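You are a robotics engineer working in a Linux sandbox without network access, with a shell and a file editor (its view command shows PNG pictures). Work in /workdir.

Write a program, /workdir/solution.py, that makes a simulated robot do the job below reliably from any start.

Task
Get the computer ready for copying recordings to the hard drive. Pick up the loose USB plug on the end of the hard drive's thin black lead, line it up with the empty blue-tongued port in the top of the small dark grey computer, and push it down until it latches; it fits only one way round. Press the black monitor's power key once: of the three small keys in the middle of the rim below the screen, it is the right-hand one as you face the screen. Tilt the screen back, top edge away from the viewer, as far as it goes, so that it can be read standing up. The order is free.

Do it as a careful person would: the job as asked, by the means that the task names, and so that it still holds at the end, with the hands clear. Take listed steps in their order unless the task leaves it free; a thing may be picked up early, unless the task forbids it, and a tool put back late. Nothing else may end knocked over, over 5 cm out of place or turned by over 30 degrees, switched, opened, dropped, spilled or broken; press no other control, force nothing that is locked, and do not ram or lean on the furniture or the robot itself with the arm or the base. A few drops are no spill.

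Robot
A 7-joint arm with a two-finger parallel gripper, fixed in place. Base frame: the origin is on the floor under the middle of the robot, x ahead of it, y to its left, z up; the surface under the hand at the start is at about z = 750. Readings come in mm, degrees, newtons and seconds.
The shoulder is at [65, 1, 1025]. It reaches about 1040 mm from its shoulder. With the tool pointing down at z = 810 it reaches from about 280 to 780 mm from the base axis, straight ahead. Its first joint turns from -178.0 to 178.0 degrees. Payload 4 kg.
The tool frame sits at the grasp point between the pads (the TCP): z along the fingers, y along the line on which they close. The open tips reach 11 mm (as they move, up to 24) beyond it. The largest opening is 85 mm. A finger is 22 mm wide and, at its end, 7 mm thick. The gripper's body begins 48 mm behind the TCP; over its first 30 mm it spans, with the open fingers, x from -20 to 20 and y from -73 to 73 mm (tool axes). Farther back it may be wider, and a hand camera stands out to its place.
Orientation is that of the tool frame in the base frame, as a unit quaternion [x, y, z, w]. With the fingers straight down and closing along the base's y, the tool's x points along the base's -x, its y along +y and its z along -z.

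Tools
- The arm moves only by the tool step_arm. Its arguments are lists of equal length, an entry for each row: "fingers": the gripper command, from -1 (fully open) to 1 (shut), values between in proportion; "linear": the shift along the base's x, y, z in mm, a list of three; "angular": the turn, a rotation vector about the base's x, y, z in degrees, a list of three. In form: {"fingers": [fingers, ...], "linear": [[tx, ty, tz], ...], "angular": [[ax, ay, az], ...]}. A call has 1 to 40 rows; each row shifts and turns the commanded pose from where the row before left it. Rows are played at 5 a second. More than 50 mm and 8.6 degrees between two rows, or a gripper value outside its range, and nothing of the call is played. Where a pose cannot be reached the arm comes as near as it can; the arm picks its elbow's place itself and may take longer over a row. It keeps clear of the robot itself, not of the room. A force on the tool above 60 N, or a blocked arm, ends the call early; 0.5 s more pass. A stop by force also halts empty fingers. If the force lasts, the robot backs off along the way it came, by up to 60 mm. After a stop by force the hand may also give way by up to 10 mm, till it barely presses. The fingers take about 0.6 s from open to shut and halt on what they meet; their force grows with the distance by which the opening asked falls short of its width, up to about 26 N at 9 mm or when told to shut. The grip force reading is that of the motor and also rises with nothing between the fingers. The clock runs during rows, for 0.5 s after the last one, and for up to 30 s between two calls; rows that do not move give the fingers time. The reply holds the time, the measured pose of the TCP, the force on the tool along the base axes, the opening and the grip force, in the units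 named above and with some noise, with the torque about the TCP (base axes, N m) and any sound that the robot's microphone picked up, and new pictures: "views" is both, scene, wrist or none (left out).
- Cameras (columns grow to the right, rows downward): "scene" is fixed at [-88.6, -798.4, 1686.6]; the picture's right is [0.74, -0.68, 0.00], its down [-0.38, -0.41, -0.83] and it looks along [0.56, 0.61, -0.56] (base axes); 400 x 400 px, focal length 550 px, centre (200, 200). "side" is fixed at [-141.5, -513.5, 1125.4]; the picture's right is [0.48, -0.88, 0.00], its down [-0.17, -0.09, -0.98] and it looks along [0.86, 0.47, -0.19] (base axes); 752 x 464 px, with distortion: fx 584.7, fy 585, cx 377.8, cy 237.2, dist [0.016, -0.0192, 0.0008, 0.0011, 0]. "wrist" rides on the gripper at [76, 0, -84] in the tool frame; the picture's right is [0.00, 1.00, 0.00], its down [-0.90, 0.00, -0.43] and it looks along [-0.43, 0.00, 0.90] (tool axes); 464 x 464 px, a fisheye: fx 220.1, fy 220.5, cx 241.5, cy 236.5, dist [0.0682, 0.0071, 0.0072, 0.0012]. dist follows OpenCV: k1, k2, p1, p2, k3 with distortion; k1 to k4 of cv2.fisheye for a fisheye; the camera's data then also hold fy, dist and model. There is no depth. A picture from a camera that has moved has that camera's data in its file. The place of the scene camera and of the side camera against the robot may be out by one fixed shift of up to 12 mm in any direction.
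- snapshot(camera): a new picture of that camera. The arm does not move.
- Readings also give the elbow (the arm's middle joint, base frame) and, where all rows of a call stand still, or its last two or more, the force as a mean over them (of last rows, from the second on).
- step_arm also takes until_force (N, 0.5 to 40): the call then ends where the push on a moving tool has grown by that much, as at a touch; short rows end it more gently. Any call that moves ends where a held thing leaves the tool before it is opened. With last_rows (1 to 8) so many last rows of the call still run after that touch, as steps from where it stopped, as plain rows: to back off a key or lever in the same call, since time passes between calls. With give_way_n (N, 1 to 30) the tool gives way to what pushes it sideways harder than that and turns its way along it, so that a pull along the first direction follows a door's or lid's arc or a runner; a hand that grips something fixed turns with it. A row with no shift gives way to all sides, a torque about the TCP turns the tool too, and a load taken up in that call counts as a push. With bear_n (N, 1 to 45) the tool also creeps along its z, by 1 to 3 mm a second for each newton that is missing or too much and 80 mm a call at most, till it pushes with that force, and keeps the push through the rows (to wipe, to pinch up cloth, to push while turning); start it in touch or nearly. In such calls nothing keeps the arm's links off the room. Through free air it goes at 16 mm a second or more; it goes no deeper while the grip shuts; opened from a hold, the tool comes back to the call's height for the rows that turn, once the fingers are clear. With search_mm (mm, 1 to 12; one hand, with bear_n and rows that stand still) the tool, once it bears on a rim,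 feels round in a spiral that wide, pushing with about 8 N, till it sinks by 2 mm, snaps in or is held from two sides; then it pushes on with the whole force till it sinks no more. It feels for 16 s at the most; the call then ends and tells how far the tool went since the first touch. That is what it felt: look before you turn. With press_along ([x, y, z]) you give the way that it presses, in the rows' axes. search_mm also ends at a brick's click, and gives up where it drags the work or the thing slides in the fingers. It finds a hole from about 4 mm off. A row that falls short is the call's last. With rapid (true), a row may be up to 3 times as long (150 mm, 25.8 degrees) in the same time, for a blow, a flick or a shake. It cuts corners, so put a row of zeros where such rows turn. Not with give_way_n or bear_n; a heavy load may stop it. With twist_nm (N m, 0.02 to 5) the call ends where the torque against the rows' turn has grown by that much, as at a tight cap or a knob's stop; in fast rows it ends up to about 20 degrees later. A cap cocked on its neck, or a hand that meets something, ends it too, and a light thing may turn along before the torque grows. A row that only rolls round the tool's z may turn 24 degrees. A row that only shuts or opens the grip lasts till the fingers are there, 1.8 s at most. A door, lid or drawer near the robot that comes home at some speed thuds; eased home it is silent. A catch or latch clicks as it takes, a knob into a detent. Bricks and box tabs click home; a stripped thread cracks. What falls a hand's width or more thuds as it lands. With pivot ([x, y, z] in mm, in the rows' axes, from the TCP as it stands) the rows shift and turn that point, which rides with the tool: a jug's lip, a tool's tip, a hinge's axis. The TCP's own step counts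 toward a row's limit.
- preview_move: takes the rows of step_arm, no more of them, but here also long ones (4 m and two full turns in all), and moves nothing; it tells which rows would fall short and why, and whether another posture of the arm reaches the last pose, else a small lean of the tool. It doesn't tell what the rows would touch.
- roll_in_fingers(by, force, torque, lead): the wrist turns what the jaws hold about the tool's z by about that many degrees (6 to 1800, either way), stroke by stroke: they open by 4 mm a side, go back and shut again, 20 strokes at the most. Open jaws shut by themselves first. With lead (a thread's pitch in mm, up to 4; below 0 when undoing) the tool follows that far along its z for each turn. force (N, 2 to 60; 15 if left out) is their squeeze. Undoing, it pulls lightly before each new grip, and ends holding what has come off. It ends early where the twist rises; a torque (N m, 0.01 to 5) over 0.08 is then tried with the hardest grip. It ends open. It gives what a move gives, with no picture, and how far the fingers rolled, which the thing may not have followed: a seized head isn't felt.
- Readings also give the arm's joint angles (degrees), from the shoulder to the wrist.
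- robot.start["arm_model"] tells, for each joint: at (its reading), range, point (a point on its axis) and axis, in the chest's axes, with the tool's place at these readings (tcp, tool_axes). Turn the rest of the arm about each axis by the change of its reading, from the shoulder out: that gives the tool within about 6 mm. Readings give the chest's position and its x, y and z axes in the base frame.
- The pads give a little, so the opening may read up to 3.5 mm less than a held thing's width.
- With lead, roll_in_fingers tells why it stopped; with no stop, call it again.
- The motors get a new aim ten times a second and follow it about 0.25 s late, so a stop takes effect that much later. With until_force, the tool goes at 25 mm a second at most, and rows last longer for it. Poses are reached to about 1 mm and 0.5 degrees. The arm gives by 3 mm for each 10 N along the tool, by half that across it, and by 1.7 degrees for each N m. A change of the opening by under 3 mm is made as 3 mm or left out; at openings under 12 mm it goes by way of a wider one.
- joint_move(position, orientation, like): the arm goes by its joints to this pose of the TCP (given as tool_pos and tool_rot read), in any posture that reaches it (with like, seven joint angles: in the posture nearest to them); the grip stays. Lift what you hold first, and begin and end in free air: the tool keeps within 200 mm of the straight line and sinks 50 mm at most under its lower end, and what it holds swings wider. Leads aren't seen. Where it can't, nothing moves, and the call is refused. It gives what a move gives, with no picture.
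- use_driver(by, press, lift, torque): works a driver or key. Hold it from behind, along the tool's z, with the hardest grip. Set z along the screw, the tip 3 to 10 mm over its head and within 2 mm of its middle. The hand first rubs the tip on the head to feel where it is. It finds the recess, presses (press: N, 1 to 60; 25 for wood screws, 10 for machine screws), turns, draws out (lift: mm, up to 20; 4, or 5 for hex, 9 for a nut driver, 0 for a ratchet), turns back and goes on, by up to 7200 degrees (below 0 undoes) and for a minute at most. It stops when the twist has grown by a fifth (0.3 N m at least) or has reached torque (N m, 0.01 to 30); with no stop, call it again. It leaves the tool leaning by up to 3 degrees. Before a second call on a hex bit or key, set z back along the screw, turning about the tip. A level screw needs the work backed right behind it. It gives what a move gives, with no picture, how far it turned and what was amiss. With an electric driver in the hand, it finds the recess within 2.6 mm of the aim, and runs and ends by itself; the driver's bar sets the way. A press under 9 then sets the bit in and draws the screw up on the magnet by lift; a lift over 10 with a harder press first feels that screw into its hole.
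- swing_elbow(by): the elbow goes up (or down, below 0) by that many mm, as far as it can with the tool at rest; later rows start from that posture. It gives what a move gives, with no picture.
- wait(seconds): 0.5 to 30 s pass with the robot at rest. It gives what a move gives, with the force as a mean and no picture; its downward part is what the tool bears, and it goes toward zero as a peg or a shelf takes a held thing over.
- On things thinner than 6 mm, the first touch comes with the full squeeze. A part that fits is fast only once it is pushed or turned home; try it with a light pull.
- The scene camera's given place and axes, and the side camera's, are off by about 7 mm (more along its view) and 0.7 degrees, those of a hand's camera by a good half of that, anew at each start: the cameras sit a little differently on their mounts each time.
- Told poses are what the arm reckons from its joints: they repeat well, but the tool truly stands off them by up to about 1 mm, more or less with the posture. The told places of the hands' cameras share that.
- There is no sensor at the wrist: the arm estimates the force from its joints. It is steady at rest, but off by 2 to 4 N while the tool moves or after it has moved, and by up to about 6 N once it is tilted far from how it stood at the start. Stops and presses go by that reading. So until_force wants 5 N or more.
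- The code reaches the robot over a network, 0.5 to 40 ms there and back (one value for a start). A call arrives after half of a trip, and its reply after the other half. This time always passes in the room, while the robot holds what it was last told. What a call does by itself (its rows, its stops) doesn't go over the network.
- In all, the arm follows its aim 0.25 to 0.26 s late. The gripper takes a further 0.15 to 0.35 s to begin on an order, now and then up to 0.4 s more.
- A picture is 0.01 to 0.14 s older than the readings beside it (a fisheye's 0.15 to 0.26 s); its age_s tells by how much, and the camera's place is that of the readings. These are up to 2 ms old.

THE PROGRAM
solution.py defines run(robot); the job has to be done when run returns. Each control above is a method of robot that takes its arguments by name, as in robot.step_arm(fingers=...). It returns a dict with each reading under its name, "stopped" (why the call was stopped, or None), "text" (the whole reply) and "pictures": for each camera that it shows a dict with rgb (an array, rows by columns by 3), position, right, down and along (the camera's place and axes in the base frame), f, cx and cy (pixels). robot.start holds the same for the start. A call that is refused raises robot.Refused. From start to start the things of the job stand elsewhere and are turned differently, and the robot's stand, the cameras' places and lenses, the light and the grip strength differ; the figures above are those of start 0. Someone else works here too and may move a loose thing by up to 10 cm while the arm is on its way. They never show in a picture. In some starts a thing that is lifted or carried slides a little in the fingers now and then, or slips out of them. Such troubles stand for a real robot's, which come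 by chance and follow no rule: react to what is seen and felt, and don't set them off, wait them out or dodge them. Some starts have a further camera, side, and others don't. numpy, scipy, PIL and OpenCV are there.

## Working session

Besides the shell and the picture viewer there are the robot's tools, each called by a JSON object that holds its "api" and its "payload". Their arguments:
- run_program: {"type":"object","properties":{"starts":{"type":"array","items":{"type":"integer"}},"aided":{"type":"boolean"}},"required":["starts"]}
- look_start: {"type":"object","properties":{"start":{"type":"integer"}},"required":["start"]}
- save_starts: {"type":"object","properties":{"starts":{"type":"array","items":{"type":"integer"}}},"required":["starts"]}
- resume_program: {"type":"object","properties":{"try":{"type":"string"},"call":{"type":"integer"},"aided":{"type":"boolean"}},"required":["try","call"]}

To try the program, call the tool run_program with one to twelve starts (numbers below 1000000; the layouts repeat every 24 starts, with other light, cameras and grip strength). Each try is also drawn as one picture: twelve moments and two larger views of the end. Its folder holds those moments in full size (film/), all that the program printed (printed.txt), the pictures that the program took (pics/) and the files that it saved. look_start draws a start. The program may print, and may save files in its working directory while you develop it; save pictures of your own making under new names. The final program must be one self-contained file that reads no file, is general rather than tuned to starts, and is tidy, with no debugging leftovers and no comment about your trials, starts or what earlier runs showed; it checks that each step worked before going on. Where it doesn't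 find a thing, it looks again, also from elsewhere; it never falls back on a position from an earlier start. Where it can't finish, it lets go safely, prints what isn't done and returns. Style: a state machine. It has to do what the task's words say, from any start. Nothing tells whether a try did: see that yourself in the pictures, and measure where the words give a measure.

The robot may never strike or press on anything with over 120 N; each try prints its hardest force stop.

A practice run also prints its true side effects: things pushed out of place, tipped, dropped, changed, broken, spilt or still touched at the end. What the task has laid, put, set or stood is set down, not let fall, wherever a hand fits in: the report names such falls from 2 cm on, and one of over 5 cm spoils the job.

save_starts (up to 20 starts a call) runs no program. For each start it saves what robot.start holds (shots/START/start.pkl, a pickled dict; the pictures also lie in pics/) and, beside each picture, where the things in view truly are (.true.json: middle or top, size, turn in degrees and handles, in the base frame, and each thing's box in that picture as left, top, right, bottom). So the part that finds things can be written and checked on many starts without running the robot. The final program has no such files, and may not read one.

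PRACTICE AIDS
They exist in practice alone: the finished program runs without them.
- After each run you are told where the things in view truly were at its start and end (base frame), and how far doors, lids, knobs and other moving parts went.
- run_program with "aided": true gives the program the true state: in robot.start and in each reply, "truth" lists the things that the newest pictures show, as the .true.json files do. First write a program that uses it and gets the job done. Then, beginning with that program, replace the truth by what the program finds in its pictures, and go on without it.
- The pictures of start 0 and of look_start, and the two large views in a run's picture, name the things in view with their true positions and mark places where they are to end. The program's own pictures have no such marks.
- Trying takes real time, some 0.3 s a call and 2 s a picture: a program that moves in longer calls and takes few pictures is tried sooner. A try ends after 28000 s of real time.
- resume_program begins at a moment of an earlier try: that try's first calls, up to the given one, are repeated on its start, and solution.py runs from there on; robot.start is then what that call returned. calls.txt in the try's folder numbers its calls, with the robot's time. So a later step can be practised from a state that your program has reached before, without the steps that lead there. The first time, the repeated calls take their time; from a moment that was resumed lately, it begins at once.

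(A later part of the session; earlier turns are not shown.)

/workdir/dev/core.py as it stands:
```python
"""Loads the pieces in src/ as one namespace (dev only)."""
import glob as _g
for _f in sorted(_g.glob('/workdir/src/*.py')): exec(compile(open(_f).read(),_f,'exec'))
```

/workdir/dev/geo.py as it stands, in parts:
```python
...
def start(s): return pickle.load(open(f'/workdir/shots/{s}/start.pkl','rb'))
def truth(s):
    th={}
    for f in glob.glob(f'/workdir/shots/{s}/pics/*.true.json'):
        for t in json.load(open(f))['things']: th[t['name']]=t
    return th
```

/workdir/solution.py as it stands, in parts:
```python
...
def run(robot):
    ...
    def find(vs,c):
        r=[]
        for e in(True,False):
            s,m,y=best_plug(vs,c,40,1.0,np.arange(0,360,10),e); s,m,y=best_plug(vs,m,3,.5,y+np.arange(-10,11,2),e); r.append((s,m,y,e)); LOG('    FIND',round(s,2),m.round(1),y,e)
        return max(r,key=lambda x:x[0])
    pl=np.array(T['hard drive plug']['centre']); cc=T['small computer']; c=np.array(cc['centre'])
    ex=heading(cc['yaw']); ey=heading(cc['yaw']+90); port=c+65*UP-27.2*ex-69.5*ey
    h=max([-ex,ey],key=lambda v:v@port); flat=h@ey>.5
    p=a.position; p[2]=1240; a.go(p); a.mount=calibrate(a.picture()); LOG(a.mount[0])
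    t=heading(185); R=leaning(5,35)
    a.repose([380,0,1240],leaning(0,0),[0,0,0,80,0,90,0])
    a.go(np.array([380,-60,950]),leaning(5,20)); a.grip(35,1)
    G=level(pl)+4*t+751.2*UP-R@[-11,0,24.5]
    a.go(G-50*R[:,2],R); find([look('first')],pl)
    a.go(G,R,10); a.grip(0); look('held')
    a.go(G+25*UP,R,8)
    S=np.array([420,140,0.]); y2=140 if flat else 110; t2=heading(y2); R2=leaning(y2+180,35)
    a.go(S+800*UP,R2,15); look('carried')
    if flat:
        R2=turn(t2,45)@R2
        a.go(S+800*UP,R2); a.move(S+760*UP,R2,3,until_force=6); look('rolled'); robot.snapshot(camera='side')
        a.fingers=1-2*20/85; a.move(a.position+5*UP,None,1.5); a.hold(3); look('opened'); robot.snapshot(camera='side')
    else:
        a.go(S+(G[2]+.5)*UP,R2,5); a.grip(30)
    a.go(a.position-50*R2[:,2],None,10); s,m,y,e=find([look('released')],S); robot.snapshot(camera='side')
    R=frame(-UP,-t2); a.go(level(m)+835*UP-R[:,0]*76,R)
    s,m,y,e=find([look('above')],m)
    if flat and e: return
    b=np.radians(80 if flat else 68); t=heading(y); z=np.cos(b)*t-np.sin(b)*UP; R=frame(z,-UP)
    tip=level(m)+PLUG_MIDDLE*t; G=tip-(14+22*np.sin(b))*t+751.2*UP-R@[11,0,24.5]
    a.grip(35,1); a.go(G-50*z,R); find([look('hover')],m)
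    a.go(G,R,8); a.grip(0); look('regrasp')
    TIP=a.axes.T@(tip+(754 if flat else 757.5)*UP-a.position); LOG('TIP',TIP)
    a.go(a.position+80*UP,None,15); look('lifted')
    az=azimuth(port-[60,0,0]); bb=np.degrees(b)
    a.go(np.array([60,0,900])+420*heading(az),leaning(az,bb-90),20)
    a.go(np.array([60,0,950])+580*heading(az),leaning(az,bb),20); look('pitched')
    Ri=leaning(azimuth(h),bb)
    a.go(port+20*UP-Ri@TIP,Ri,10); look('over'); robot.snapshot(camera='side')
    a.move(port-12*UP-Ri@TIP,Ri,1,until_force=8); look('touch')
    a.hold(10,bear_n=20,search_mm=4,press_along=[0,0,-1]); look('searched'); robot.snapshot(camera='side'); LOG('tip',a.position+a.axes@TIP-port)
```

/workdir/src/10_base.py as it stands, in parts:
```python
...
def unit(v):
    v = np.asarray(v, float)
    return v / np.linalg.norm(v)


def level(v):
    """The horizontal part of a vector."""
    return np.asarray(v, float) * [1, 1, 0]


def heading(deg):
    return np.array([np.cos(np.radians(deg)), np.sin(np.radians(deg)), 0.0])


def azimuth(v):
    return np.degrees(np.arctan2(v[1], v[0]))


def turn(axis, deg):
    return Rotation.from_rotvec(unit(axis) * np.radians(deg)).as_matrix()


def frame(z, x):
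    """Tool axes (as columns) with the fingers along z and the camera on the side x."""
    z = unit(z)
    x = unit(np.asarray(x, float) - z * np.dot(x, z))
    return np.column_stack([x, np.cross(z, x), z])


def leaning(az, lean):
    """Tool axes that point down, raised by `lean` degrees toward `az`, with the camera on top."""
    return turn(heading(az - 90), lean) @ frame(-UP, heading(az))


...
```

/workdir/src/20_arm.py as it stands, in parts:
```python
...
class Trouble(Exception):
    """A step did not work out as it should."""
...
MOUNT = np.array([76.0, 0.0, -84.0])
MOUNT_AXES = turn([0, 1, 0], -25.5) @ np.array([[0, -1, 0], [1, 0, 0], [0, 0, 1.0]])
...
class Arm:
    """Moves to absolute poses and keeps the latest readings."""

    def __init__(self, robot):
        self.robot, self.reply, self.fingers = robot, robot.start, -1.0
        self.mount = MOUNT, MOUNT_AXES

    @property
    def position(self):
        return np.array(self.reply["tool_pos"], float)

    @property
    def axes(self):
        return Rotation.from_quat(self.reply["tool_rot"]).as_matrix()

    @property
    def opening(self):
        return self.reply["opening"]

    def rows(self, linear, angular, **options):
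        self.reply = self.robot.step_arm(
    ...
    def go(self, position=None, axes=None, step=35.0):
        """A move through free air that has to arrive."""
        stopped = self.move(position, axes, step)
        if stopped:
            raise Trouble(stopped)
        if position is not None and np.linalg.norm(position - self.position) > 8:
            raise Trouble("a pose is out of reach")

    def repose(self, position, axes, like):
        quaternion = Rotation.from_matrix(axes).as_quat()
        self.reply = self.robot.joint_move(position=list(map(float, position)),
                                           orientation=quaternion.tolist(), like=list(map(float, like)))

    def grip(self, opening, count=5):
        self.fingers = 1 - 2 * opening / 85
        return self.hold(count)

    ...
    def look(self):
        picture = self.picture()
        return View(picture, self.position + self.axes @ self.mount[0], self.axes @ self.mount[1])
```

{"api": "run_program", "payload": {"starts": [0,3], "aided": true}}

```text
start 0: the program crashed; ended at 26 s after 12 calls; force stops 0; side effects: usb plug is still touched; picture: runs/011_start0/film.png
truly, at the start (base frame, mm): hard drive plug middle [442.0, -159.0, 757.0], turned 33.0 degrees; small computer middle [878.0, 175.0, 815.0], turned 172.0 degrees; monitor power key middle [621.0, -348.0, 820.0], slid to -0.0 (shut 0.0, open 1.0); monitor screen middle [636.0, -334.0, 962.0], turned to 0.0 degrees (shut -15.0, open 4.0)
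truly, at the end (base frame, mm): hard drive plug middle [444.0, -139.0, 784.0], turned -120.0 degrees; small computer middle [878.0, 175.0, 815.0], turned 172.0 degrees; monitor power key middle [621.0, -348.0, 820.0], slid to -0.0 (shut 0.0, open 1.0); monitor screen middle [636.0, -334.0, 962.0], turned to 0.0 degrees (shut -15.0, open 4.0); pliers handle middle [433.0, -278.0, 758.0], turned to -0.0 degrees (shut 0.0, open 62.0); medium white string offcut middle [422.0, -297.0, 752.0]; hard drive lead middle [543.0, -21.0, 758.0]; side cutting pliers middle [352.0, -279.0, 757.0], turned -90.0 degrees; tuner display middle [516.0, -295.0, 800.0], turned to -0.0 degrees (shut -150.0, open 150.0); mahogany ukulele c string tuning peg middle [460.0, -318.0, 768.0], turned to -0.0 degrees (shut 0.0, open 360.0); clip tuner middle [513.0, -304.0, 774.0], turned -26.0 degrees; tuner power button middle [500.0, -312.0, 795.0], slid to -0.0 (shut 0.0, open 1.0); tuner clip lever middle [510.0, -309.0, 761.0], turned to -3.3 degrees (shut -3.0, open 20.0); mahogany ukulele g string tuning peg middle [445.0, -349.0, 776.0], turned to -0.0 degrees (shut 0.0, open 360.0); monitor dimmer key middle [599.0, -312.0, 820.0], slid to -0.0 (shut 0.0, open 1.0); long white string offcut middle [314.0, -342.0, 754.0]
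truly, parts that move: monitor power key slides from 0 (shut) to 1 (open) mm: -0 at the start, -0 to -0 on the way, -0 at the end; monitor screen turns from -15 (shut) to 4 (open) degrees: 0 at the start, 0 to 0 on the way, 0 at the end; pliers handle turns from 0 (shut) to 62 (open) degrees: -0 at the start, -0 to -0 on the way, -0 at the end; tuner display turns from -150 (shut) to 150 (open) degrees: -0 at the start, -0 to -0 on the way, -0 at the end; tuner power button slides from 0 (shut) to 1 (open) mm: -0 at the start, -0 to -0 on the way, -0 at the end; mahogany ukulele c string tuning peg turns from 0 (shut) to 360 (open) degrees: -0 at the start, -0 to -0 on the way, -0 at the end; mahogany ukulele g string tuning peg turns from 0 (shut) to 360 (open) degrees: -0 at the start, -0 to -0 on the way, -0 at the end; monitor dimmer key slides from 0 (shut) to 1 (open) mm: -0 at the start, -0 to -0 on the way, -0 at the end
Traceback (most recent call last):
  File "solution.py", line 25, in run
    a.go(S+800*UP,R2,15); look('carried')
    ~~~~^^^^^^^^^^^^^^^^
  File "/workdir/src/20_arm.py", line 90, in go
    raise Trouble("a pose is out of reach")
core.Trouble: a pose is out of reach

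start 3: the program crashed; ended at 26 s after 12 calls; force stops 0; side effects: usb plug is still touched; picture: runs/011_start3/film.png
truly, at the start (base frame, mm): hard drive plug middle [442.0, -159.0, 757.0], turned 33.0 degrees; small computer middle [881.0, 111.0, 815.0], turned -98.0 degrees; monitor power key middle [621.0, -348.0, 820.0], slid to -0.0 (shut 0.0, open 1.0); monitor screen middle [636.0, -334.0, 962.0], turned to 0.0 degrees (shut -15.0, open 4.0); hard drive lead middle [540.0, -27.0, 753.0]
truly, at the end (base frame, mm): hard drive plug middle [442.0, -136.0, 782.0], turned -22.0 degrees; small computer middle [881.0, 111.0, 815.0], turned -98.0 degrees; monitor power key middle [621.0, -348.0, 820.0], slid to -0.0 (shut 0.0, open 1.0); monitor screen middle [636.0, -334.0, 962.0], turned to 0.0 degrees (shut -15.0, open 4.0); pliers handle middle [433.0, -278.0, 758.0], turned to -0.0 degrees (shut 0.0, open 62.0); medium white string offcut middle [422.0, -297.0, 752.0]; hard drive lead middle [544.0, -18.0, 758.0]; side cutting pliers middle [352.0, -279.0, 757.0], turned -90.0 degrees; tuner display middle [516.0, -295.0, 800.0], turned to -0.0 degrees (shut -150.0, open 150.0); mahogany ukulele c string tuning peg middle [460.0, -318.0, 768.0], turned to -0.0 degrees (shut 0.0, open 360.0); clip tuner middle [513.0, -304.0, 774.0], turned -26.0 degrees; tuner power button middle [500.0, -312.0, 795.0], slid to -0.0 (shut 0.0, open 1.0); tuner clip lever middle [510.0, -309.0, 761.0], turned to -3.3 degrees (shut -3.0, open 20.0); mahogany ukulele g string tuning peg middle [445.0, -349.0, 776.0], turned to -0.0 degrees (shut 0.0, open 360.0); monitor dimmer key middle [599.0, -312.0, 820.0], slid to -0.0 (shut 0.0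, open 1.0); long white string offcut middle [314.0, -342.0, 754.0]
truly, parts that move: monitor power key slides from 0 (shut) to 1 (open) mm: -0 at the start, -0 to -0 on the way, -0 at the end; monitor screen turns from -15 (shut) to 4 (open) degrees: 0 at the start, 0 to 0 on the way, 0 at the end; pliers handle turns from 0 (shut) to 62 (open) degrees: -0 at the start, -0 to -0 on the way, -0 at the end; tuner display turns from -150 (shut) to 150 (open) degrees: -0 at the start, -0 to -0 on the way, -0 at the end; mahogany ukulele c string tuning peg turns from 0 (shut) to 360 (open) degrees: -0 at the start, -0 to -0 on the way, -0 at the end; mahogany ukulele g string tuning peg turns from 0 (shut) to 360 (open) degrees: -0 at the start, -0 to -0 on the way, -0 at the end; string packet flap turns from 0 (shut) to 88 (open) degrees: 0 at the start, 0 to 0 on the way, 0 at the end; mahogany ukulele e string tuning peg turns from 0 (shut) to 360 (open) degrees: -0 at the start, -0 to -0 on the way, -0 at the end
Traceback (most recent call last):
  File "solution.py", line 25, in run
    a.go(S+800*UP,R2,15); look('carried')
    ~~~~^^^^^^^^^^^^^^^^
  File "/workdir/src/20_arm.py", line 90, in go
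    raise Trouble("a pose is out of reach")
core.Trouble: a pose is out of reach
```

```bash
cd /workdir && for s in 0 3; do grep -v PIC runs/011_start$s/log.txt | sed 's/ the force on the tool changed.*//' | cut -c1-170 | tail -n +5; done
```

```text
5 step_ 14.1 [380.1, -60.4, 950.3] F [-1.0, -2.0, 0.1] o 35.7 0.1 q [-4, -2, 14, 133, -14, 32, 34]   
6 step_ 17.2 [405.5, -162.5, 818.4] F [-0.1, 2.8, 0.5] o 35.7 0.1 q [-30, 32, 24, 144, -112, 44, 163]   
    TRUTH [442.0, -159.0, 757.0] [750.0, 765.0] [690.0, -25.0, 758.0] [-5.5  0.2 71.6]
    FIND 2.15 [ 443.  -159.4  765. ] 184 True
    FIND 1.07 [ 443.  -157.5  758. ] 178 False
8 step_ 20.2 [432.2, -159.5, 776.6] F [-1.0, 0.7, 0.5] o 35.7 0.1 q [-25, 42, 23, 142, -123, 48, 168]   
9 step_ 22.1 [432.2, -159.5, 776.6] F [-1.2, 0.8, 0.5] o 8.1 25.9 q [-25, 42, 23, 142, -123, 48, 168]   
    TRUTH [442.0, -158.0, 758.0] [750.0, 766.0] [690.0, -25.0, 758.0] [-2.5 -0.7 20.9]
11 step_ 24.5 [432.3, -160.3, 803.2] F [-2.1, 0.3, -1.3] o 8.1 25.8 q [-24, 36, 23, 142, -118, 44, 162]   
12 step_ 25.8 [434.1, -140.1, 803.3] F [-0.8, -1.3, 1.1] o 8.1 25.8 q [-32, 34, 5, 145, -140, 36, 175]  ['out of reach, approached as far as the arm can: row 2 (row 2: jo
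5 step_ 13.6 [379.7, -59.3, 949.2] F [-1.0, 1.5, 0.8] o 35.6 0.2 q [-3, -2, 14, 133, -13, 32, 33]   
6 step_ 16.8 [404.3, -163.3, 818.9] F [0.3, 0.7, 1.1] o 35.6 0.1 q [-30, 32, 23, 144, -112, 43, 163]   
    TRUTH [442.0, -159.0, 757.0] [750.0, 765.0] [690.0, -25.0, 758.0] [-3.9 -0.3 72.3]
    FIND 2.11 [ 442.5 -159.5  765. ] 184 True
    FIND 1.09 [ 443.  -157.5  758. ] 178 False
8 step_ 20.4 [432.9, -159.8, 777.8] F [-0.4, -1.2, 0.2] o 35.6 0.1 q [-25, 42, 23, 142, -123, 48, 168]   
9 step_ 22.4 [432.9, -159.9, 777.9] F [-0.4, -1.1, 0.7] o 8.1 34.4 q [-25, 42, 23, 142, -123, 48, 168]   
    TRUTH [442.0, -159.0, 758.0] [750.0, 765.0] [690.0, -25.0, 758.0] [-3.9 -0.1 21.5]
11 step_ 24.8 [433.9, -159.4, 802.9] F [-1.4, -0.5, -1.3] o 7.6 34.6 q [-25, 36, 22, 142, -118, 44, 162]   
12 step_ 26.1 [433.1, -136.9, 802.9] F [-1.2, -1.9, 0.2] o 7.6 35.2 q [-32, 34, 6, 145, -137, 36, 175]  ['out of reach, approached as far as the arm can: row 2 (row 2: jo
```

```bash
cd /workdir && cat > src/25_plan.py <<'E'


# ---------------------------------------------------------------- postures and clearance

# Balls (tool frame, radius) that cover the wrist, the gripper and the camera.
HAND_BALLS = np.array([[0, 0, -250, 50], [0, 0, -190, 48], [0, 0, -135, 46], [0, 0, -90, 42],
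                       [60, 28, -160, 30], [60, -28, -160, 30], [80, 0, -90, 24], [-46, 0, -128, 26],
                       [0, 42, -58, 24], [0, -42, -58, 24], [0, 20, -10, 16], [0, -20, -10, 16]], float)


class Box:
    """An upright obstacle."""

    def __init__(self, centre, yaw, size):
        self.centre, self.half = np.asarray(centre, float), np.asarray(size) / 2
        self.axes = turn(UP, yaw)

    def distance(self, points):
        beyond = np.abs((points - self.centre) @ self.axes) - self.half
        return np.linalg.norm(np.maximum(beyond, 0), axis=-1)


class Planner:
    """Finds postures of the arm, and ways between them, that keep clear of the known obstacles."""

    def __init__(self, start):
        model, chest = start["arm_model"], np.array(start["chest position"])
        self.zero, self.limits = np.array(model["at"]), np.array(model["range"])
        self.pivots = np.array(model["point"]) + chest
        self.hinges = np.array([unit(a) for a in model["axis"]])
        self.tcp, self.tool = np.array(model["tcp"]) + chest, np.array(model["tool_axes"]).T
        self.obstacles = {}

    def forward(self, joints):
        """The TCP, the tool's axes, and a point on and the direction of each joint's axis."""
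        turns = Rotation.from_rotvec(self.hinges * np.radians(joints - self.zero)[:, None]).as_matrix()
        spin, shift, pivots, hinges = np.eye(3), np.zeros(3), [], []
        for pivot, hinge, local in zip(self.pivots, self.hinges, turns):
            pivots.append(spin @ pivot + shift)
            hinges.append(spin @ hinge)
            shift, spin = shift + spin @ (pivot - local @ pivot), spin @ local
        return spin @ self.tcp + shift, spin @ self.tool, np.array(pivots), np.array(hinges)

    def solve(self, position, axes, seed):
        """The posture near `seed`, with the same third joint, that reaches a pose; or None."""
        joints, free = np.array(seed, float), [0, 1, 3, 4, 5, 6]
        for _ in range(40):
            tcp, tool, pivots, hinges = self.forward(joints)
            error = np.r_[(position - tcp) / 300, cv2.Rodrigues(axes @ tool.T)[0].ravel()]
            if np.linalg.norm(error) < 2e-3:
                joints = (joints + 180) % 360 - 180
                return joints if self.slack(joints) > 0 else None
            jacobian = np.vstack([np.cross(hinges, tcp - pivots).T / 300, hinges.T])[:, free]
            change = jacobian.T @ np.linalg.solve(jacobian @ jacobian.T + 1e-3 * np.eye(6), error)
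            joints[free] += np.degrees(change) * min(1, 0.5 / np.abs(change).max())
        return None

    def slack(self, joints):
        """Degrees left to the nearest joint limit, the straight elbow counting as one."""
        return min((joints - self.limits[:, 0]).min(), (self.limits[:, 1] - joints).min(), joints[3] - 12)

    def clearance(self, joints):
        tcp, tool, pivots, _ = self.forward(joints)
        links = np.vstack([np.linspace(pivots[1], pivots[3], 7)[3:], np.linspace(pivots[3], pivots[5], 6)])
        centres = np.vstack([links, tcp + HAND_BALLS[:, :3] @ tool.T])
        radii = np.r_[np.full(len(links), 55.0), HAND_BALLS[:, 3]]
        gaps = [(box.distance(centres) - radii).min() for box in self.obstacles.values()]
        return min(gaps + [(centres[:, 2] - radii - DESK)[radii > 20].min()])

    def postures(self, position, axes, near):
        """Postures for a pose, the roomiest and nearest to `near` first."""
        found = []
        swing = -azimuth(position - 310 * axes[:, 2] - self.pivots[1])
        for third, bend in itertools.product((0, -20, 20, -45, 45), (60, -40)):
            joints = self.solve(position, axes, [swing - third / 2, 35, third, 100, 0, bend, 0])
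            if joints is not None and self.clearance(joints) > 0:
                cost = (abs(third) + 0.2 * np.abs(joints - near).sum() + 2 * max(20 - abs(joints[5]), 0)
                        + 4 * max(25 - self.slack(joints), 0) + 2 * max(40 - self.clearance(joints), 0))
                found.append((cost, joints))
        return [joints for _, joints in sorted(found, key=lambda f: f[0])]

    def is_free(self, a, b):
        count = int(np.abs(b - a).max() / 4) + 2
        least = min(self.clearance(a), self.clearance(b), 25) - 5
        return all(self.clearance(joints) >= least for joints in np.linspace(a, b, count))
E
cat > /tmp/a.py <<'E'
import sys,time,re; sys.path.insert(0,'/workdir/dev')
from core import *; import geo
np.set_printoptions(suppress=True,linewidth=200)
st=geo.start(0); P=Planner(st); print(P.limits.tolist())
for l in open('runs/008_start0/log.txt'):
    m=re.match(r'\d+ \S+ \S+ (\[.*?\]).* q (\[.*?\])',l)
    if m and 'PIC' in l: print((P.forward(np.array(eval(m[2]),float))[0]-eval(m[1])).round(),end=' ')
P.obstacles['m']=Box([646,-328,932],30.7,[40,446,366]); P.obstacles['c']=Box([878,175,815],172,[170,220,130])
t=heading(185); near=np.zeros(7)
for nm,p,R in [('tip',[442,-159,777],frame(-UP,t))]+[(l,[436,-159,777],leaning(5,l)) for l in(0,15,25,35)]+[('S',[420,140,777],leaning(290,25)),('Stip',[420,140,777],frame(-UP,heading(110))),('S2',[420,140,777],leaning(290,-22)),('port',[894,243,912],leaning(-8,68))]:
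    t0=time.time(); q=P.postures(np.array(p,float),R,near); print('\n',nm,round(time.time()-t0,2),[(x.round().astype(int).tolist(),round(P.clearance(x))) for x in q[:3]],len(q))
E
python /tmp/a.py
```

```text
[[-175.0, 175.0], [-126.0, 126.0], [-175.0, 175.0], [2.0, 145.0], [-175.0, 175.0], [-117.0, 117.0], [-175.0, 175.0]]
[ 2. -0.  2.] [ 1. -4.  2.] [ 1.  5. -2.] [-5.  1. -0.] [-3. -2. -1.] [-1. -3.  3.] [3. 1. 1.] [2. 0. 4.] [ 2. -5. -3.] [7. 2. 2.] [-1. -6. -3.] [ 2. -6.  7.] [ 2. -2.  3.] [ 2. -2.  4.] [-0. -1. -7.] 
 tip 0.01 [([-23, 38, 0, 112, 0, 30, -152], 2), ([-9, 38, 20, 113, -23, 32, -130], 2), ([-37, 40, -20, 112, -156, -32, 5], 2)] 9

 0 0.01 [] 0

 15 0.01 [([-30, 34, 0, 127, -52, 11, 85], 2), ([-44, 36, -20, 126, 27, 7, 8], 2), ([-44, 36, -20, 126, 27, 7, 8], 2)] 10

 25 0.01 [([-35, 36, 0, 134, 59, -18, -21], 22), ([-35, 36, 0, 134, 59, -18, -21], 22), ([-20, 37, 20, 135, 70, -29, -33], 22)] 10

 35 0.01 [([-42, 41, 0, 141, 45, -36, 2], 42), ([-42, 41, 0, 141, 45, -36, 2], 42), ([-56, 43, -20, 140, 27, -28, 23], 42)] 9

 S 0.01 [([40, 41, 0, 114, 38, 41, -142], 56), ([40, 41, 0, 114, -142, -41, 38], 56), ([26, 43, -20, 113, -128, -49, 25], 56)] 10

 Stip 0.01 [([21, 36, 0, 118, 0, 27, 89], 61), ([7, 38, -20, 117, 25, 29, 65], 61), ([35, 36, 20, 118, -25, 29, 113], 61)] 9

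 S2 0.01 [([4, 40, 0, 116, -37, 37, -42], 56), ([-10, 42, -20, 115, -16, 31, -62], 56), ([18, 41, 20, 116, -51, 46, -29], 56)] 10

 port 0.01 [([27, 62, 0, 66, -72, -34, 53], 20), ([27, 62, 0, 66, 108, 34, -126], 20), ([18, 64, -20, 66, -63, -44, 60], 20)] 10
```

```bash
cd /workdir && cat > /tmp/a.py <<'E'
import sys,time,re; sys.path.insert(0,'/workdir/dev')
from core import *; import geo
np.set_printoptions(suppress=True,linewidth=200)
for s in (0,17):
  st=geo.start(s); P=Planner(st)
  t,R,pv,h=P.forward(np.array([0,0,0,90,0,90,0.])); print(t.round(),pv.round().tolist(),h.round(2).tolist())
P.obstacles['m']=Box([646,-328,932],30.7,[40,446,366])
q=np.array([-23, 38, 0, 112, 0, 30, -152.]); t,R,pv,h=P.forward(q); print(t,pv.round()); print((P.obstacles['m'].distance(t+HAND_BALLS[:,:3]@R.T)-HAND_BALLS[:,3]).round())
E
python /tmp/a.py
```

```text
[ 375.    2. 1136.] [[60.0, 0.0, 897.0], [60.0, -5.0, 1025.0], [60.0, -12.0, 1235.0], [60.0, -5.0, 1446.0], [269.0, 1.0, 1446.0], [374.0, 1.0, 1446.0], [374.0, 1.0, 1278.0]] [[0.0, 0.0, 1.0], [-0.0, 1.0, 0.0], [0.0, -0.0, -1.0], [-0.0, 1.0, -0.0], [-1.0, -0.0, 0.0], [0.0, 1.0, 0.0], [0.0, -0.0, 1.0]]
[ 374.    1. 1136.] [[60.0, 0.0, 896.0], [60.0, -5.0, 1025.0], [60.0, -12.0, 1235.0], [60.0, -5.0, 1446.0], [268.0, 1.0, 1446.0], [374.0, 1.0, 1446.0], [374.0, 1.0, 1278.0]] [[0.0, 0.0, 1.0], [-0.0, 1.0, 0.0], [0.0, 0.0, -1.0], [-0.0, 1.0, 0.0], [-1.0, 0.0, 0.0], [0.0, 1.0, 0.0], [-0.0, -0.0, 1.0]]
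[ 443.44854957 -161.43523015  774.63434918] [[  60.    0.  896.]
 [  58.   -5. 1025.]
 [ 174.  -61. 1191.]
 [ 296. -106. 1356.]
 [ 395. -141. 1176.]
 [ 443. -162. 1084.]
 [ 443. -161.  917.]]
[ 23.  25.  27.  31. 104. 108. 129.   2.  56.  63.  57.  62.]
```

```bash
cd /workdir && python - <<'E'
import re
s=open('src/20_arm.py').read()
a=s.index('    def repose'); b=s.index('    def grip')
s=s[:a]+'''    def follow(self, goal, position, axes):
        """Goes by the joints to the posture `goal`, which reaches the given pose."""
        count = int(np.abs(goal - self.joints).max() / 60) + 1
        for k, joints in enumerate(np.linspace(self.joints, goal, count + 1)[1:], 1):
            place, turned = (position, axes) if k == count else self.planner.forward(joints)[:2]
            self.reply = self.robot.joint_move(
                position=place.tolist(), like=joints.tolist(),
                orientation=Rotation.from_matrix(turned).as_quat().tolist())
            if self.reply["stopped"]:
                raise Trouble(self.reply["stopped"])

    def travel(self, position, axes, stray=np.inf):
        """Goes to a pose on a free way that strays no more than so far from the straight one."""
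        for goal in self.planner.postures(position, axes, self.joints):
            if self.planner.is_free(self.joints, goal) and self.planner.stray(self.joints, goal) < stray:
                return self.follow(goal, position, axes)
        raise Trouble("no free way to a pose")

'''+s[b:]
s=s.replace("        self.mount = MOUNT, MOUNT_AXES\n","        self.mount = MOUNT, MOUNT_AXES\n        self.planner = Planner(robot.start)\n")
s=s.replace('''    @property
    def opening''','''    @property
    def joints(self):
        return np.array(self.reply["joint angles"], float)

    @property
    def opening''')
open('src/20_arm.py','w').write(s)
open('src/25_plan.py','a').write('''
    def stray(self, a, b):
        """How far the tool leaves the straight way (mm, and a mm for each degree of needless turn)."""
        poses = [self.forward(joints)[:2] for joints in np.linspace(a, b, 9)]
        places = np.array([pose[0] for pose in poses])
        turns = Rotation.from_matrix([pose[1] for pose in poses])
        needless = (turns[1:] * turns[:-1].inv()).magnitude().sum() - (turns[-1] * turns[0].inv()).magnitude()
        return np.linalg.norm(places - np.linspace(places[0], places[-1], 9), axis=1).max() + np.degrees(needless)
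''')
s=open('solution.py').read()
s=s.replace("""    t=heading(185); R=leaning(5,35)
    a.repose([380,0,1240],leaning(0,0),[0,0,0,80,0,90,0])
    a.go(np.array([380,-60,950]),leaning(5,20)); a.grip(35,1)
""","""    t=heading(185); R=leaning(5,28)
    a.planner.obstacles={'m':Box([646,-328,932],30.7,[40,446,366]),'c':Box(c,cc['yaw'],[170,220,130])}
    a.travel(np.array([380,0,1240.]),leaning(0,0))
    a.travel(np.array([380,-60,950.]),leaning(5,20)); a.grip(35,1)
""")
s=s.replace("a.go(G-50*R[:,2],R); find([look('first')],pl)","a.travel(G-50*R[:,2],R); find([look('first')],pl)")
s=s.replace("a.go(G+25*UP,R,8)","a.go(G+50*UP,R,8)")
s=s.replace("y2=140 if flat else 110;","y2=150 if flat else 130;").replace("R2=leaning(y2+180,35)","R2=leaning(y2+180,28)")
s=s.replace("a.go(S+800*UP,R2,15); look('carried')","a.travel(S+830*UP,R2,80); look('carried')")
s=s.replace("a.go(S+800*UP,R2); a.move","a.travel(S+800*UP,R2,60); a.move")
s=s.replace("a.go(level(m)+835*UP-R[:,0]*76,R)","a.travel(level(m)+835*UP-R[:,0]*76,R)").replace("a.go(G-50*z,R);","a.travel(G-50*z,R);")
s=s.replace("""    a.go(np.array([60,0,900])+420*heading(az),leaning(az,bb-90),20)
    a.go(np.array([60,0,950])+580*heading(az),leaning(az,bb),20); look('pitched')
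    Ri=leaning(azimuth(h),bb)
""","""    Ri=leaning(azimuth(h),bb)
    a.travel(np.array([60,0,900])+430*heading(az),leaning(azimuth(h),0),60)
    a.travel(level(port)-190*heading(az)+950*UP,Ri,80); look('pitched')
""")
open('solution.py','w').write(s)
E
```

```text
(no output)
```

{"api": "run_program", "payload": {"starts": [0,3], "aided": true}}

```text
start 0: the program crashed; ended at 32 s after 15 calls; force stops 0; side effects: usb plug is still touched; picture: runs/012_start0/film.png
truly, at the start (base frame, mm): hard drive plug middle [442.0, -159.0, 757.0], turned 33.0 degrees; small computer middle [878.0, 175.0, 815.0], turned 172.0 degrees; monitor power key middle [621.0, -348.0, 820.0], slid to -0.0 (shut 0.0, open 1.0); monitor screen middle [636.0, -334.0, 962.0], turned to 0.0 degrees (shut -15.0, open 4.0)
truly, at the end (base frame, mm): hard drive plug middle [442.0, -159.0, 808.0], turned 99.0 degrees; small computer middle [878.0, 175.0, 815.0], turned 172.0 degrees; monitor power key middle [621.0, -348.0, 820.0], slid to -0.0 (shut 0.0, open 1.0); monitor screen middle [636.0, -334.0, 962.0], turned to 0.0 degrees (shut -15.0, open 4.0); pliers handle middle [433.0, -278.0, 758.0], turned to -0.0 degrees (shut 0.0, open 62.0); medium white string offcut middle [422.0, -297.0, 752.0]; tuner display middle [516.0, -295.0, 800.0], turned to -0.0 degrees (shut -150.0, open 150.0); side cutting pliers middle [352.0, -279.0, 757.0], turned -90.0 degrees; tuner power button middle [500.0, -312.0, 795.0], slid to -0.0 (shut 0.0, open 1.0); mahogany ukulele c string tuning peg middle [460.0, -318.0, 768.0], turned to -0.0 degrees (shut 0.0, open 360.0); clip tuner middle [513.0, -304.0, 774.0], turned -26.0 degrees; hard drive lead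 middle [539.0, -28.0, 766.0]; tuner clip lever middle [510.0, -309.0, 761.0], turned to -3.3 degrees (shut -3.0, open 20.0); mahogany ukulele g string tuning peg middle [445.0, -349.0, 776.0], turned to -0.0 degrees (shut 0.0, open 360.0); monitor dimmer key middle [599.0, -312.0, 820.0], slid to -0.0 (shut 0.0, open 1.0); mahogany ukulele e string tuning peg middle [536.0, -355.0, 767.0], turned to -0.0 degrees (shut 0.0, open 360.0)
truly, parts that move: monitor power key slides from 0 (shut) to 1 (open) mm: -0 at the start, -0 to -0 on the way, -0 at the end; monitor screen turns from -15 (shut) to 4 (open) degrees: 0 at the start, 0 to 0 on the way, 0 at the end; tuner display turns from -150 (shut) to 150 (open) degrees: -0 at the start, -0 to -0 on the way, -0 at the end; pliers handle turns from 0 (shut) to 62 (open) degrees: -0 at the start, -0 to -0 on the way, -0 at the end; tuner power button slides from 0 (shut) to 1 (open) mm: -0 at the start, -0 to -0 on the way, -0 at the end; monitor dimmer key slides from 0 (shut) to 1 (open) mm: -0 at the start, -0 to -0 on the way, -0 at the end; mahogany ukulele c string tuning peg turns from 0 (shut) to 360 (open) degrees: -0 at the start, -0 to -0 on the way, -0 at the end; mahogany ukulele g string tuning peg turns from 0 (shut) to 360 (open) degrees: -0 at the start, -0 to -0 on the way, -0 at the end
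Traceback (most recent call last):
  File "solution.py", line 26, in run
    a.travel(S+830*UP,R2,80); look('carried')
    ~~~~~~~~^^^^^^^^^^^^^^^^
  File "/workdir/src/20_arm.py", line 113, in travel
    raise Trouble("no free way to a pose")
core.Trouble: no free way to a pose

start 3: the program crashed; ended at 32 s after 15 calls; force stops 0; side effects: usb plug is still touched; picture: runs/012_start3/film.png
truly, at the start (base frame, mm): hard drive plug middle [442.0, -159.0, 757.0], turned 33.0 degrees; small computer middle [881.0, 111.0, 815.0], turned -98.0 degrees; monitor power key middle [621.0, -348.0, 820.0], slid to -0.0 (shut 0.0, open 1.0); monitor screen middle [636.0, -334.0, 962.0], turned to 0.0 degrees (shut -15.0, open 4.0); hard drive lead middle [540.0, -27.0, 753.0]
truly, at the end (base frame, mm): hard drive plug middle [442.0, -158.0, 809.0], turned 60.0 degrees; small computer middle [881.0, 111.0, 815.0], turned -98.0 degrees; monitor power key middle [621.0, -348.0, 820.0], slid to -0.0 (shut 0.0, open 1.0); monitor screen middle [636.0, -334.0, 962.0], turned to 0.0 degrees (shut -15.0, open 4.0); pliers handle middle [433.0, -278.0, 758.0], turned to -0.0 degrees (shut 0.0, open 62.0); medium white string offcut middle [422.0, -297.0, 752.0]; tuner display middle [516.0, -295.0, 800.0], turned to -0.0 degrees (shut -150.0, open 150.0); side cutting pliers middle [352.0, -279.0, 757.0], turned -90.0 degrees; tuner power button middle [500.0, -312.0, 795.0], slid to -0.0 (shut 0.0, open 1.0); mahogany ukulele c string tuning peg middle [460.0, -318.0, 768.0], turned to -0.0 degrees (shut 0.0, open 360.0); clip tuner middle [513.0, -304.0, 774.0], turned -26.0 degrees; hard drive lead middle [539.0, -28.0, 767.0]; tuner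 clip lever middle [510.0, -309.0, 761.0], turned to -3.3 degrees (shut -3.0, open 20.0); mahogany ukulele g string tuning peg middle [445.0, -349.0, 776.0], turned to -0.0 degrees (shut 0.0, open 360.0); monitor dimmer key middle [599.0, -312.0, 820.0], slid to -0.0 (shut 0.0, open 1.0); mahogany ukulele e string tuning peg middle [536.0, -355.0, 767.0], turned to -0.0 degrees (shut 0.0, open 360.0)
truly, parts that move: monitor power key slides from 0 (shut) to 1 (open) mm: -0 at the start, -0 to -0 on the way, -0 at the end; monitor screen turns from -15 (shut) to 4 (open) degrees: 0 at the start, 0 to 0 on the way, 0 at the end; tuner display turns from -150 (shut) to 150 (open) degrees: -0 at the start, -0 to -0 on the way, -0 at the end; pliers handle turns from 0 (shut) to 62 (open) degrees: -0 at the start, -0 to -0 on the way, -0 at the end; mahogany ukulele c string tuning peg turns from 0 (shut) to 360 (open) degrees: -0 at the start, -0 to -0 on the way, -0 at the end; mahogany ukulele g string tuning peg turns from 0 (shut) to 360 (open) degrees: -0 at the start, -0 to -0 on the way, -0 at the end; string packet flap turns from 0 (shut) to 88 (open) degrees: 0 at the start, 0 to 0 on the way, 0 at the end; mahogany ukulele e string tuning peg turns from 0 (shut) to 360 (open) degrees: -0 at the start, -0 to -0 on the way, -0 at the end
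Traceback (most recent call last):
  File "solution.py", line 26, in run
    a.travel(S+830*UP,R2,80); look('carried')
    ~~~~~~~~^^^^^^^^^^^^^^^^
  File "/workdir/src/20_arm.py", line 113, in travel
    raise Trouble("no free way to a pose")
core.Trouble: no free way to a pose
```

```bash
cd /workdir && for s in 0 3; do grep -v PIC runs/012_start$s/log.txt | sed 's/ the force on the tool changed.*//' | cut -c1-150 | tail -n +3; done
```

```text
3 joint 5.4 [329.6, -19.2, 1289.9] F [1.1, -0.2, -2.0] o 85.2 0.0 q [74, -16, 48, 68, 18, 114, 101]   
4 joint 8.6 [336.9, 7.1, 1283.6] F [-0.5, 0.4, 0.5] o 85.2 0.0 q [36, -6, 24, 68, 9, 112, 51]   
5 joint 11.9 [380.5, 0.4, 1240.0] F [-0.6, 2.0, -0.2] o 85.2 0.1 q [4, 3, 4, 68, 0, 109, 0]   
6 joint 14.6 [423.7, -19.7, 1084.6] F [0.4, 0.0, -1.0] o 85.2 0.1 q [-2, 1, 7, 100, -8, 71, 18]   
7 joint 17.2 [380.0, -59.9, 949.7] F [0.4, 1.8, 0.0] o 85.2 0.0 q [-7, -2, 11, 133, -14, 32, 34]   
8 step_ 18.5 [380.1, -59.9, 949.8] F [0.4, 1.9, 0.0] o 35.7 0.0 q [-7, -2, 11, 133, -14, 32, 34]   
9 joint 21.4 [401.5, -209.0, 894.5] F [0.1, -1.0, -1.1] o 35.7 0.1 q [-23, 12, 6, 135, 26, 6, 6]   
10 joint 24.4 [412.5, -161.3, 821.6] F [-1.3, 0.0, -0.2] o 35.7 0.1 q [-41, 27, -1, 138, 73, -19, -31]   
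    TRUTH [442.0, -159.0, 757.0] [750.0, 765.0] [690.0, -25.0, 758.0] [-4.1 -0.2 71. ]
    FIND 2.11 [ 443.4 -159.   765. ] 184 True
    FIND 0.93 [ 405.6 -131.4  758. ] 12 False
12 step_ 27.3 [435.9, -159.9, 778.2] F [-0.8, -0.3, 0.1] o 35.7 0.0 q [-34, 36, 5, 136, 58, -26, -17]   
13 step_ 29.2 [435.9, -160.0, 778.4] F [-0.9, -0.5, 0.6] o 8.1 26.3 q [-34, 36, 5, 136, 58, -26, -17]   
    TRUTH [442.0, -159.0, 758.0] [750.0, 765.0] [690.0, -25.0, 758.0] [-4.2 -0.2 20.9]
15 step_ 32.3 [436.2, -159.4, 828.9] F [-0.8, 0.2, -1.4] o 7.5 25.6 q [-42, 27, -7, 135, 76, -16, -37]   
3 joint 5.4 [338.6, 49.2, 1281.8] F [1.1, -0.5, -0.9] o 85.3 0.1 q [82, -12, 51, 68, 14, 112, 94]   
4 joint 8.5 [345.1, 38.5, 1276.1] F [-0.4, 2.3, 0.5] o 85.3 0.0 q [48, -5, 30, 68, 8, 111, 46]   
5 joint 11.5 [380.2, -0.3, 1240.5] F [-1.1, 1.1, 0.0] o 85.3 0.1 q [6, 3, 7, 68, 0, 109, 1]   
6 joint 14.2 [423.6, -21.4, 1084.8] F [-0.1, 0.1, 2.7] o 85.3 0.1 q [0, 0, 10, 100, -8, 71, 18]   
7 joint 16.9 [379.7, -60.2, 950.3] F [0.7, 0.3, 0.7] o 85.3 0.0 q [-5, -2, 14, 133, -14, 31, 34]   
8 step_ 18.0 [380.0, -60.1, 950.1] F [0.1, -1.1, 0.1] o 35.6 0.0 q [-4, -2, 13, 133, -13, 32, 33]   
9 joint 20.9 [402.6, -208.3, 895.4] F [-2.2, 0.5, 1.4] o 35.6 0.0 q [-21, 12, 8, 135, 26, 6, 5]   
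10 joint 23.8 [412.5, -161.3, 822.3] F [0.9, -0.6, 0.7] o 35.6 0.1 q [-41, 27, -2, 138, 73, -19, -30]   
    TRUTH [442.0, -159.0, 757.0] [750.0, 765.0] [690.0, -25.0, 758.0] [-4.7 -0.1 71.5]
    FIND 2.12 [ 442.5 -159.5  765. ] 184 True
    FIND 1.11 [ 441.9 -161.5  758. ] 186 False
12 step_ 27.1 [436.3, -160.1, 777.5] F [-1.2, -1.1, 0.5] o 35.6 0.0 q [-33, 36, 5, 136, 57, -25, -17]   
13 step_ 29.0 [436.2, -160.3, 777.7] F [-0.4, -0.1, 0.3] o 8.1 35.0 q [-33, 36, 5, 136, 57, -25, -17]   
    TRUTH [442.0, -159.0, 758.0] [750.0, 765.0] [690.0, -25.0, 758.0] [-4.  -0.8 20.2]
15 step_ 32.0 [436.4, -159.2, 828.5] F [-0.2, -0.5, -0.4] o 8.1 34.5 q [-43, 27, -8, 135, 77, -15, -38]   
```

```bash
cd /workdir && python - <<'E'
s=open('solution.py').read()
s=s.replace("a.travel(S+830*UP,R2,80); look('carried')","a.go(S+830*UP,R2,15); look('carried')")
s=s.replace("a.travel(S+800*UP,R2,60); a.move","a.go(S+800*UP,R2); a.move")
s=s.replace("leaning(azimuth(h),0),60)","leaning(azimuth(h),0))").replace("950*UP,Ri,80)","950*UP,Ri)")
open('solution.py','w').write(s)
E
cat > /tmp/a.py <<'E'
import sys,time,re; sys.path.insert(0,'/workdir/dev')
from core import *; import geo
for s in (0,3,17,18,22):
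    P=Planner(geo.start(s)); cc=geo.truth(s)['small computer']; c=np.array(cc['centre'])
    ex=heading(cc['yaw']); ey=heading(cc['yaw']+90); port=c+65*UP-27.2*ex-69.5*ey
    h=max([-ex,ey],key=lambda v:v@port); flat=h@ey>.5; b=80 if flat else 68;az=azimuth(port-[60,0,0])
    P.obstacles={'m':Box([646,-328,932],30.7,[40,446,366]),'c':Box(c,cc['yaw'],[170,220,130])}
    q=np.array([4,40,0,116,-37,37,-42.]); print(s)
    for p,R in [([425,125,860],leaning(290,b-90)),(np.array([60,0,900])+430*heading(az),leaning(azimuth(h),0)),(level(port)-190*heading(az)+950*UP,leaning(azimuth(h),b)),(port+33*UP-20*h,leaning(azimuth(h),b))]:
        g=P.postures(np.array(p,float),R,q)
        if not g: print('none'); continue
        g=g[0]; print('  ',g.round(),round(P.stray(q,g)),P.is_free(q,g),round(P.clearance(g))); q=g
E
python /tmp/a.py
```

```text
0
   [  2.  29.   0. 112. -28.  50. -52.] 5 True 113
   [ 15.  26.   0. 102.   0.  52. -23.] 10 True 177
   [ 30.  43.   0. 106. -54. -46.  27.] 130 True 86
   [ 27.  62.   0.  66. -72. -34.  54.] 7 True 21
3
   [ 11.  26.   0. 113. -14.  43. -70.] 4 True 143
   [ 11.  26.   0. 102.  -0.  52. -19.] 3 True 143
   [ 30.  46.   0. 133. -38. -79.   1.] 135 True 149
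   [ 24.  57.   0. 100. -36. -61.  14.] 8 True 19
17
   [ 11.  26.   0. 113. -14.  43. -70.] 4 True 143
   [  7.  26.   0. 102.   0.  52.   9.] 4 True 127
   [ -2.  46.   0. 138.  18. -83.   1.] 114 True 113
   [  1.  56.   0. 105.  17. -61.  -6.] 7 True 19
18
   [ 11.  26.   0. 113. -14.  43. -70.] 4 True 143
   [ 28.  26.   0. 102.   0.  52. -30.] 2 True 184
   [ 53.  47.   0. 125. -57. -75.   7.] 169 True 136
   [ 46.  59.   0.  91. -57. -62.  25.] 9 True 19
22
   [ 11.  26.   0. 113. -14.  43. -70.] 4 True 143
   [ 13.  26.   0. 102.  -0.  52. -11.] 3 True 129
none
   [ 23.  52.   0. 125. -21. -78.   1.] 110 False 19
```

```bash
cd /workdir && python - <<'E'
s=open('solution.py').read()
s=s.replace("leaning(azimuth(h),0))","leaning(az,0),60)").replace("a.travel(level(port)-190*heading(az)+950*UP,Ri)","a.go(np.array([60,0,950])+580*heading(az),leaning(az,bb),20)")
open('solution.py','w').write(s)
E
```

```text
(no output)
```

{"api": "run_program", "payload": {"starts": [0,3], "aided": true}}

```text
start 0: the program ran to its end; ended at 111 s after 44 calls; force stops 0; side effects: usb plug is still touched; picture: runs/013_start0/film.png
truly, at the start (base frame, mm): hard drive plug middle [442.0, -159.0, 757.0], turned 33.0 degrees; small computer middle [878.0, 175.0, 815.0], turned 172.0 degrees; monitor power key middle [621.0, -348.0, 820.0], slid to -0.0 (shut 0.0, open 1.0); monitor screen middle [636.0, -334.0, 962.0], turned to 0.0 degrees (shut -15.0, open 4.0)
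truly, at the end (base frame, mm): hard drive plug middle [912.0, 241.0, 902.0], turned 172.0 degrees; small computer middle [878.0, 175.0, 815.0], turned 172.0 degrees; monitor power key middle [621.0, -348.0, 820.0], slid to -0.0 (shut 0.0, open 1.0); monitor screen middle [636.0, -334.0, 962.0], turned to 0.0 degrees (shut -15.0, open 4.0); hard drive lead middle [792.0, 160.0, 857.0]; video plug middle [799.0, 125.0, 895.0], turned 172.0 degrees; stubby screwdriver middle [925.0, 370.0, 766.0], turned -65.0 degrees; ukulele capo middle [732.0, 292.0, 755.0], turned -90.0 degrees; capo lever middle [739.0, 265.0, 755.0], turned to 0.0 degrees (shut 0.0, open -24.0); wax tin lid middle [785.0, 435.0, 768.0], turned -90.0 degrees; wax tin middle [785.0, 435.0, 760.0], turned -90.0 degrees; computer cord middle [913.0, -10.0, 796.0]; computer plug middle [1018.0, -60.0, 880.0], turned -90.0 degrees; external hard drive middle [724.0, 10.0, 758.0], turned -135.0 degrees; wiping sponge middle [900.0, 570.0, 766.0]; polishing sponge middle [785.0, 560.0, 764.0]
truly, parts that move: monitor power key slides from 0 (shut) to 1 (open) mm: -0 at the start, -0 to -0 on the way, -0 at the end; monitor screen turns from -15 (shut) to 4 (open) degrees: 0 at the start, 0 to 0 on the way, 0 at the end; tuner display turns from -150 (shut) to 150 (open) degrees: -0 at the start, -0 to -0 on the way, -0 at the end; pliers handle turns from 0 (shut) to 62 (open) degrees: -0 at the start, -0 to -0 on the way, -0 at the end; tuner power button slides from 0 (shut) to 1 (open) mm: -0 at the start, -0 to -0 on the way, -0 at the end; monitor dimmer key slides from 0 (shut) to 1 (open) mm: -0 at the start, -0 to -0 on the way, -0 at the end; mahogany ukulele c string tuning peg turns from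 0 (shut) to 360 (open) degrees: -0 at the start, -0 to -0 on the way, -0 at the end; mahogany ukulele g string tuning peg turns from 0 (shut) to 360 (open) degrees: -0 at the start, -0 to -0 on the way, -0 at the end

start 3: the program ran to its end; ended at 57 s after 30 calls; force stops 0; side effects: none; picture: runs/013_start3/film.png
truly, at the start (base frame, mm): hard drive plug middle [442.0, -159.0, 757.0], turned 33.0 degrees; small computer middle [881.0, 111.0, 815.0], turned -98.0 degrees; monitor power key middle [621.0, -348.0, 820.0], slid to -0.0 (shut 0.0, open 1.0); monitor screen middle [636.0, -334.0, 962.0], turned to 0.0 degrees (shut -15.0, open 4.0); hard drive lead middle [540.0, -27.0, 753.0]
truly, at the end (base frame, mm): hard drive plug middle [412.0, 122.0, 757.0], turned -162.0 degrees; small computer middle [881.0, 111.0, 815.0], turned -98.0 degrees; monitor power key middle [621.0, -348.0, 820.0], slid to -0.0 (shut 0.0, open 1.0); monitor screen middle [636.0, -334.0, 962.0], turned to 0.0 degrees (shut -15.0, open 4.0); hard drive lead middle [571.0, 57.0, 753.0]; spruce ukulele e string tuning peg middle [548.0, 339.0, 765.0], turned to 0.0 degrees (shut 0.0, open 360.0); spruce ukulele a string tuning peg middle [548.0, 373.0, 774.0], turned to 0.0 degrees (shut 0.0, open 360.0); external hard drive middle [690.0, -25.0, 758.0], turned -90.0 degrees; capo lever middle [739.0, 265.0, 755.0], turned to 0.0 degrees (shut 0.0, open -24.0); ukulele capo middle [732.0, 292.0, 755.0], turned -90.0 degrees; side cutting pliers middle [352.0, -279.0, 757.0], turned -90.0 degrees
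truly, parts that move: monitor power key slides from 0 (shut) to 1 (open) mm: -0 at the start, -0 to -0 on the way, -0 at the end; monitor screen turns from -15 (shut) to 4 (open) degrees: 0 at the start, 0 to 0 on the way, 0 at the end; tuner display turns from -150 (shut) to 150 (open) degrees: -0 at the start, -0 to -0 on the way, -0 at the end; pliers handle turns from 0 (shut) to 62 (open) degrees: -0 at the start, -0 to -0 on the way, -0 at the end; mahogany ukulele c string tuning peg turns from 0 (shut) to 360 (open) degrees: -0 at the start, -0 to -0 on the way, -0 at the end; mahogany ukulele g string tuning peg turns from 0 (shut) to 360 (open) degrees: -0 at the start, -0 to -0 on the way, -0 at the end; string packet flap turns from 0 (shut) to 88 (open) degrees: 0 at the start, 0 to 0 on the way, 0 at the end; mahogany ukulele e string tuning peg turns from 0 (shut) to 360 (open) degrees: -0 at the start, -0 to -0 on the way, -0 at the end
```

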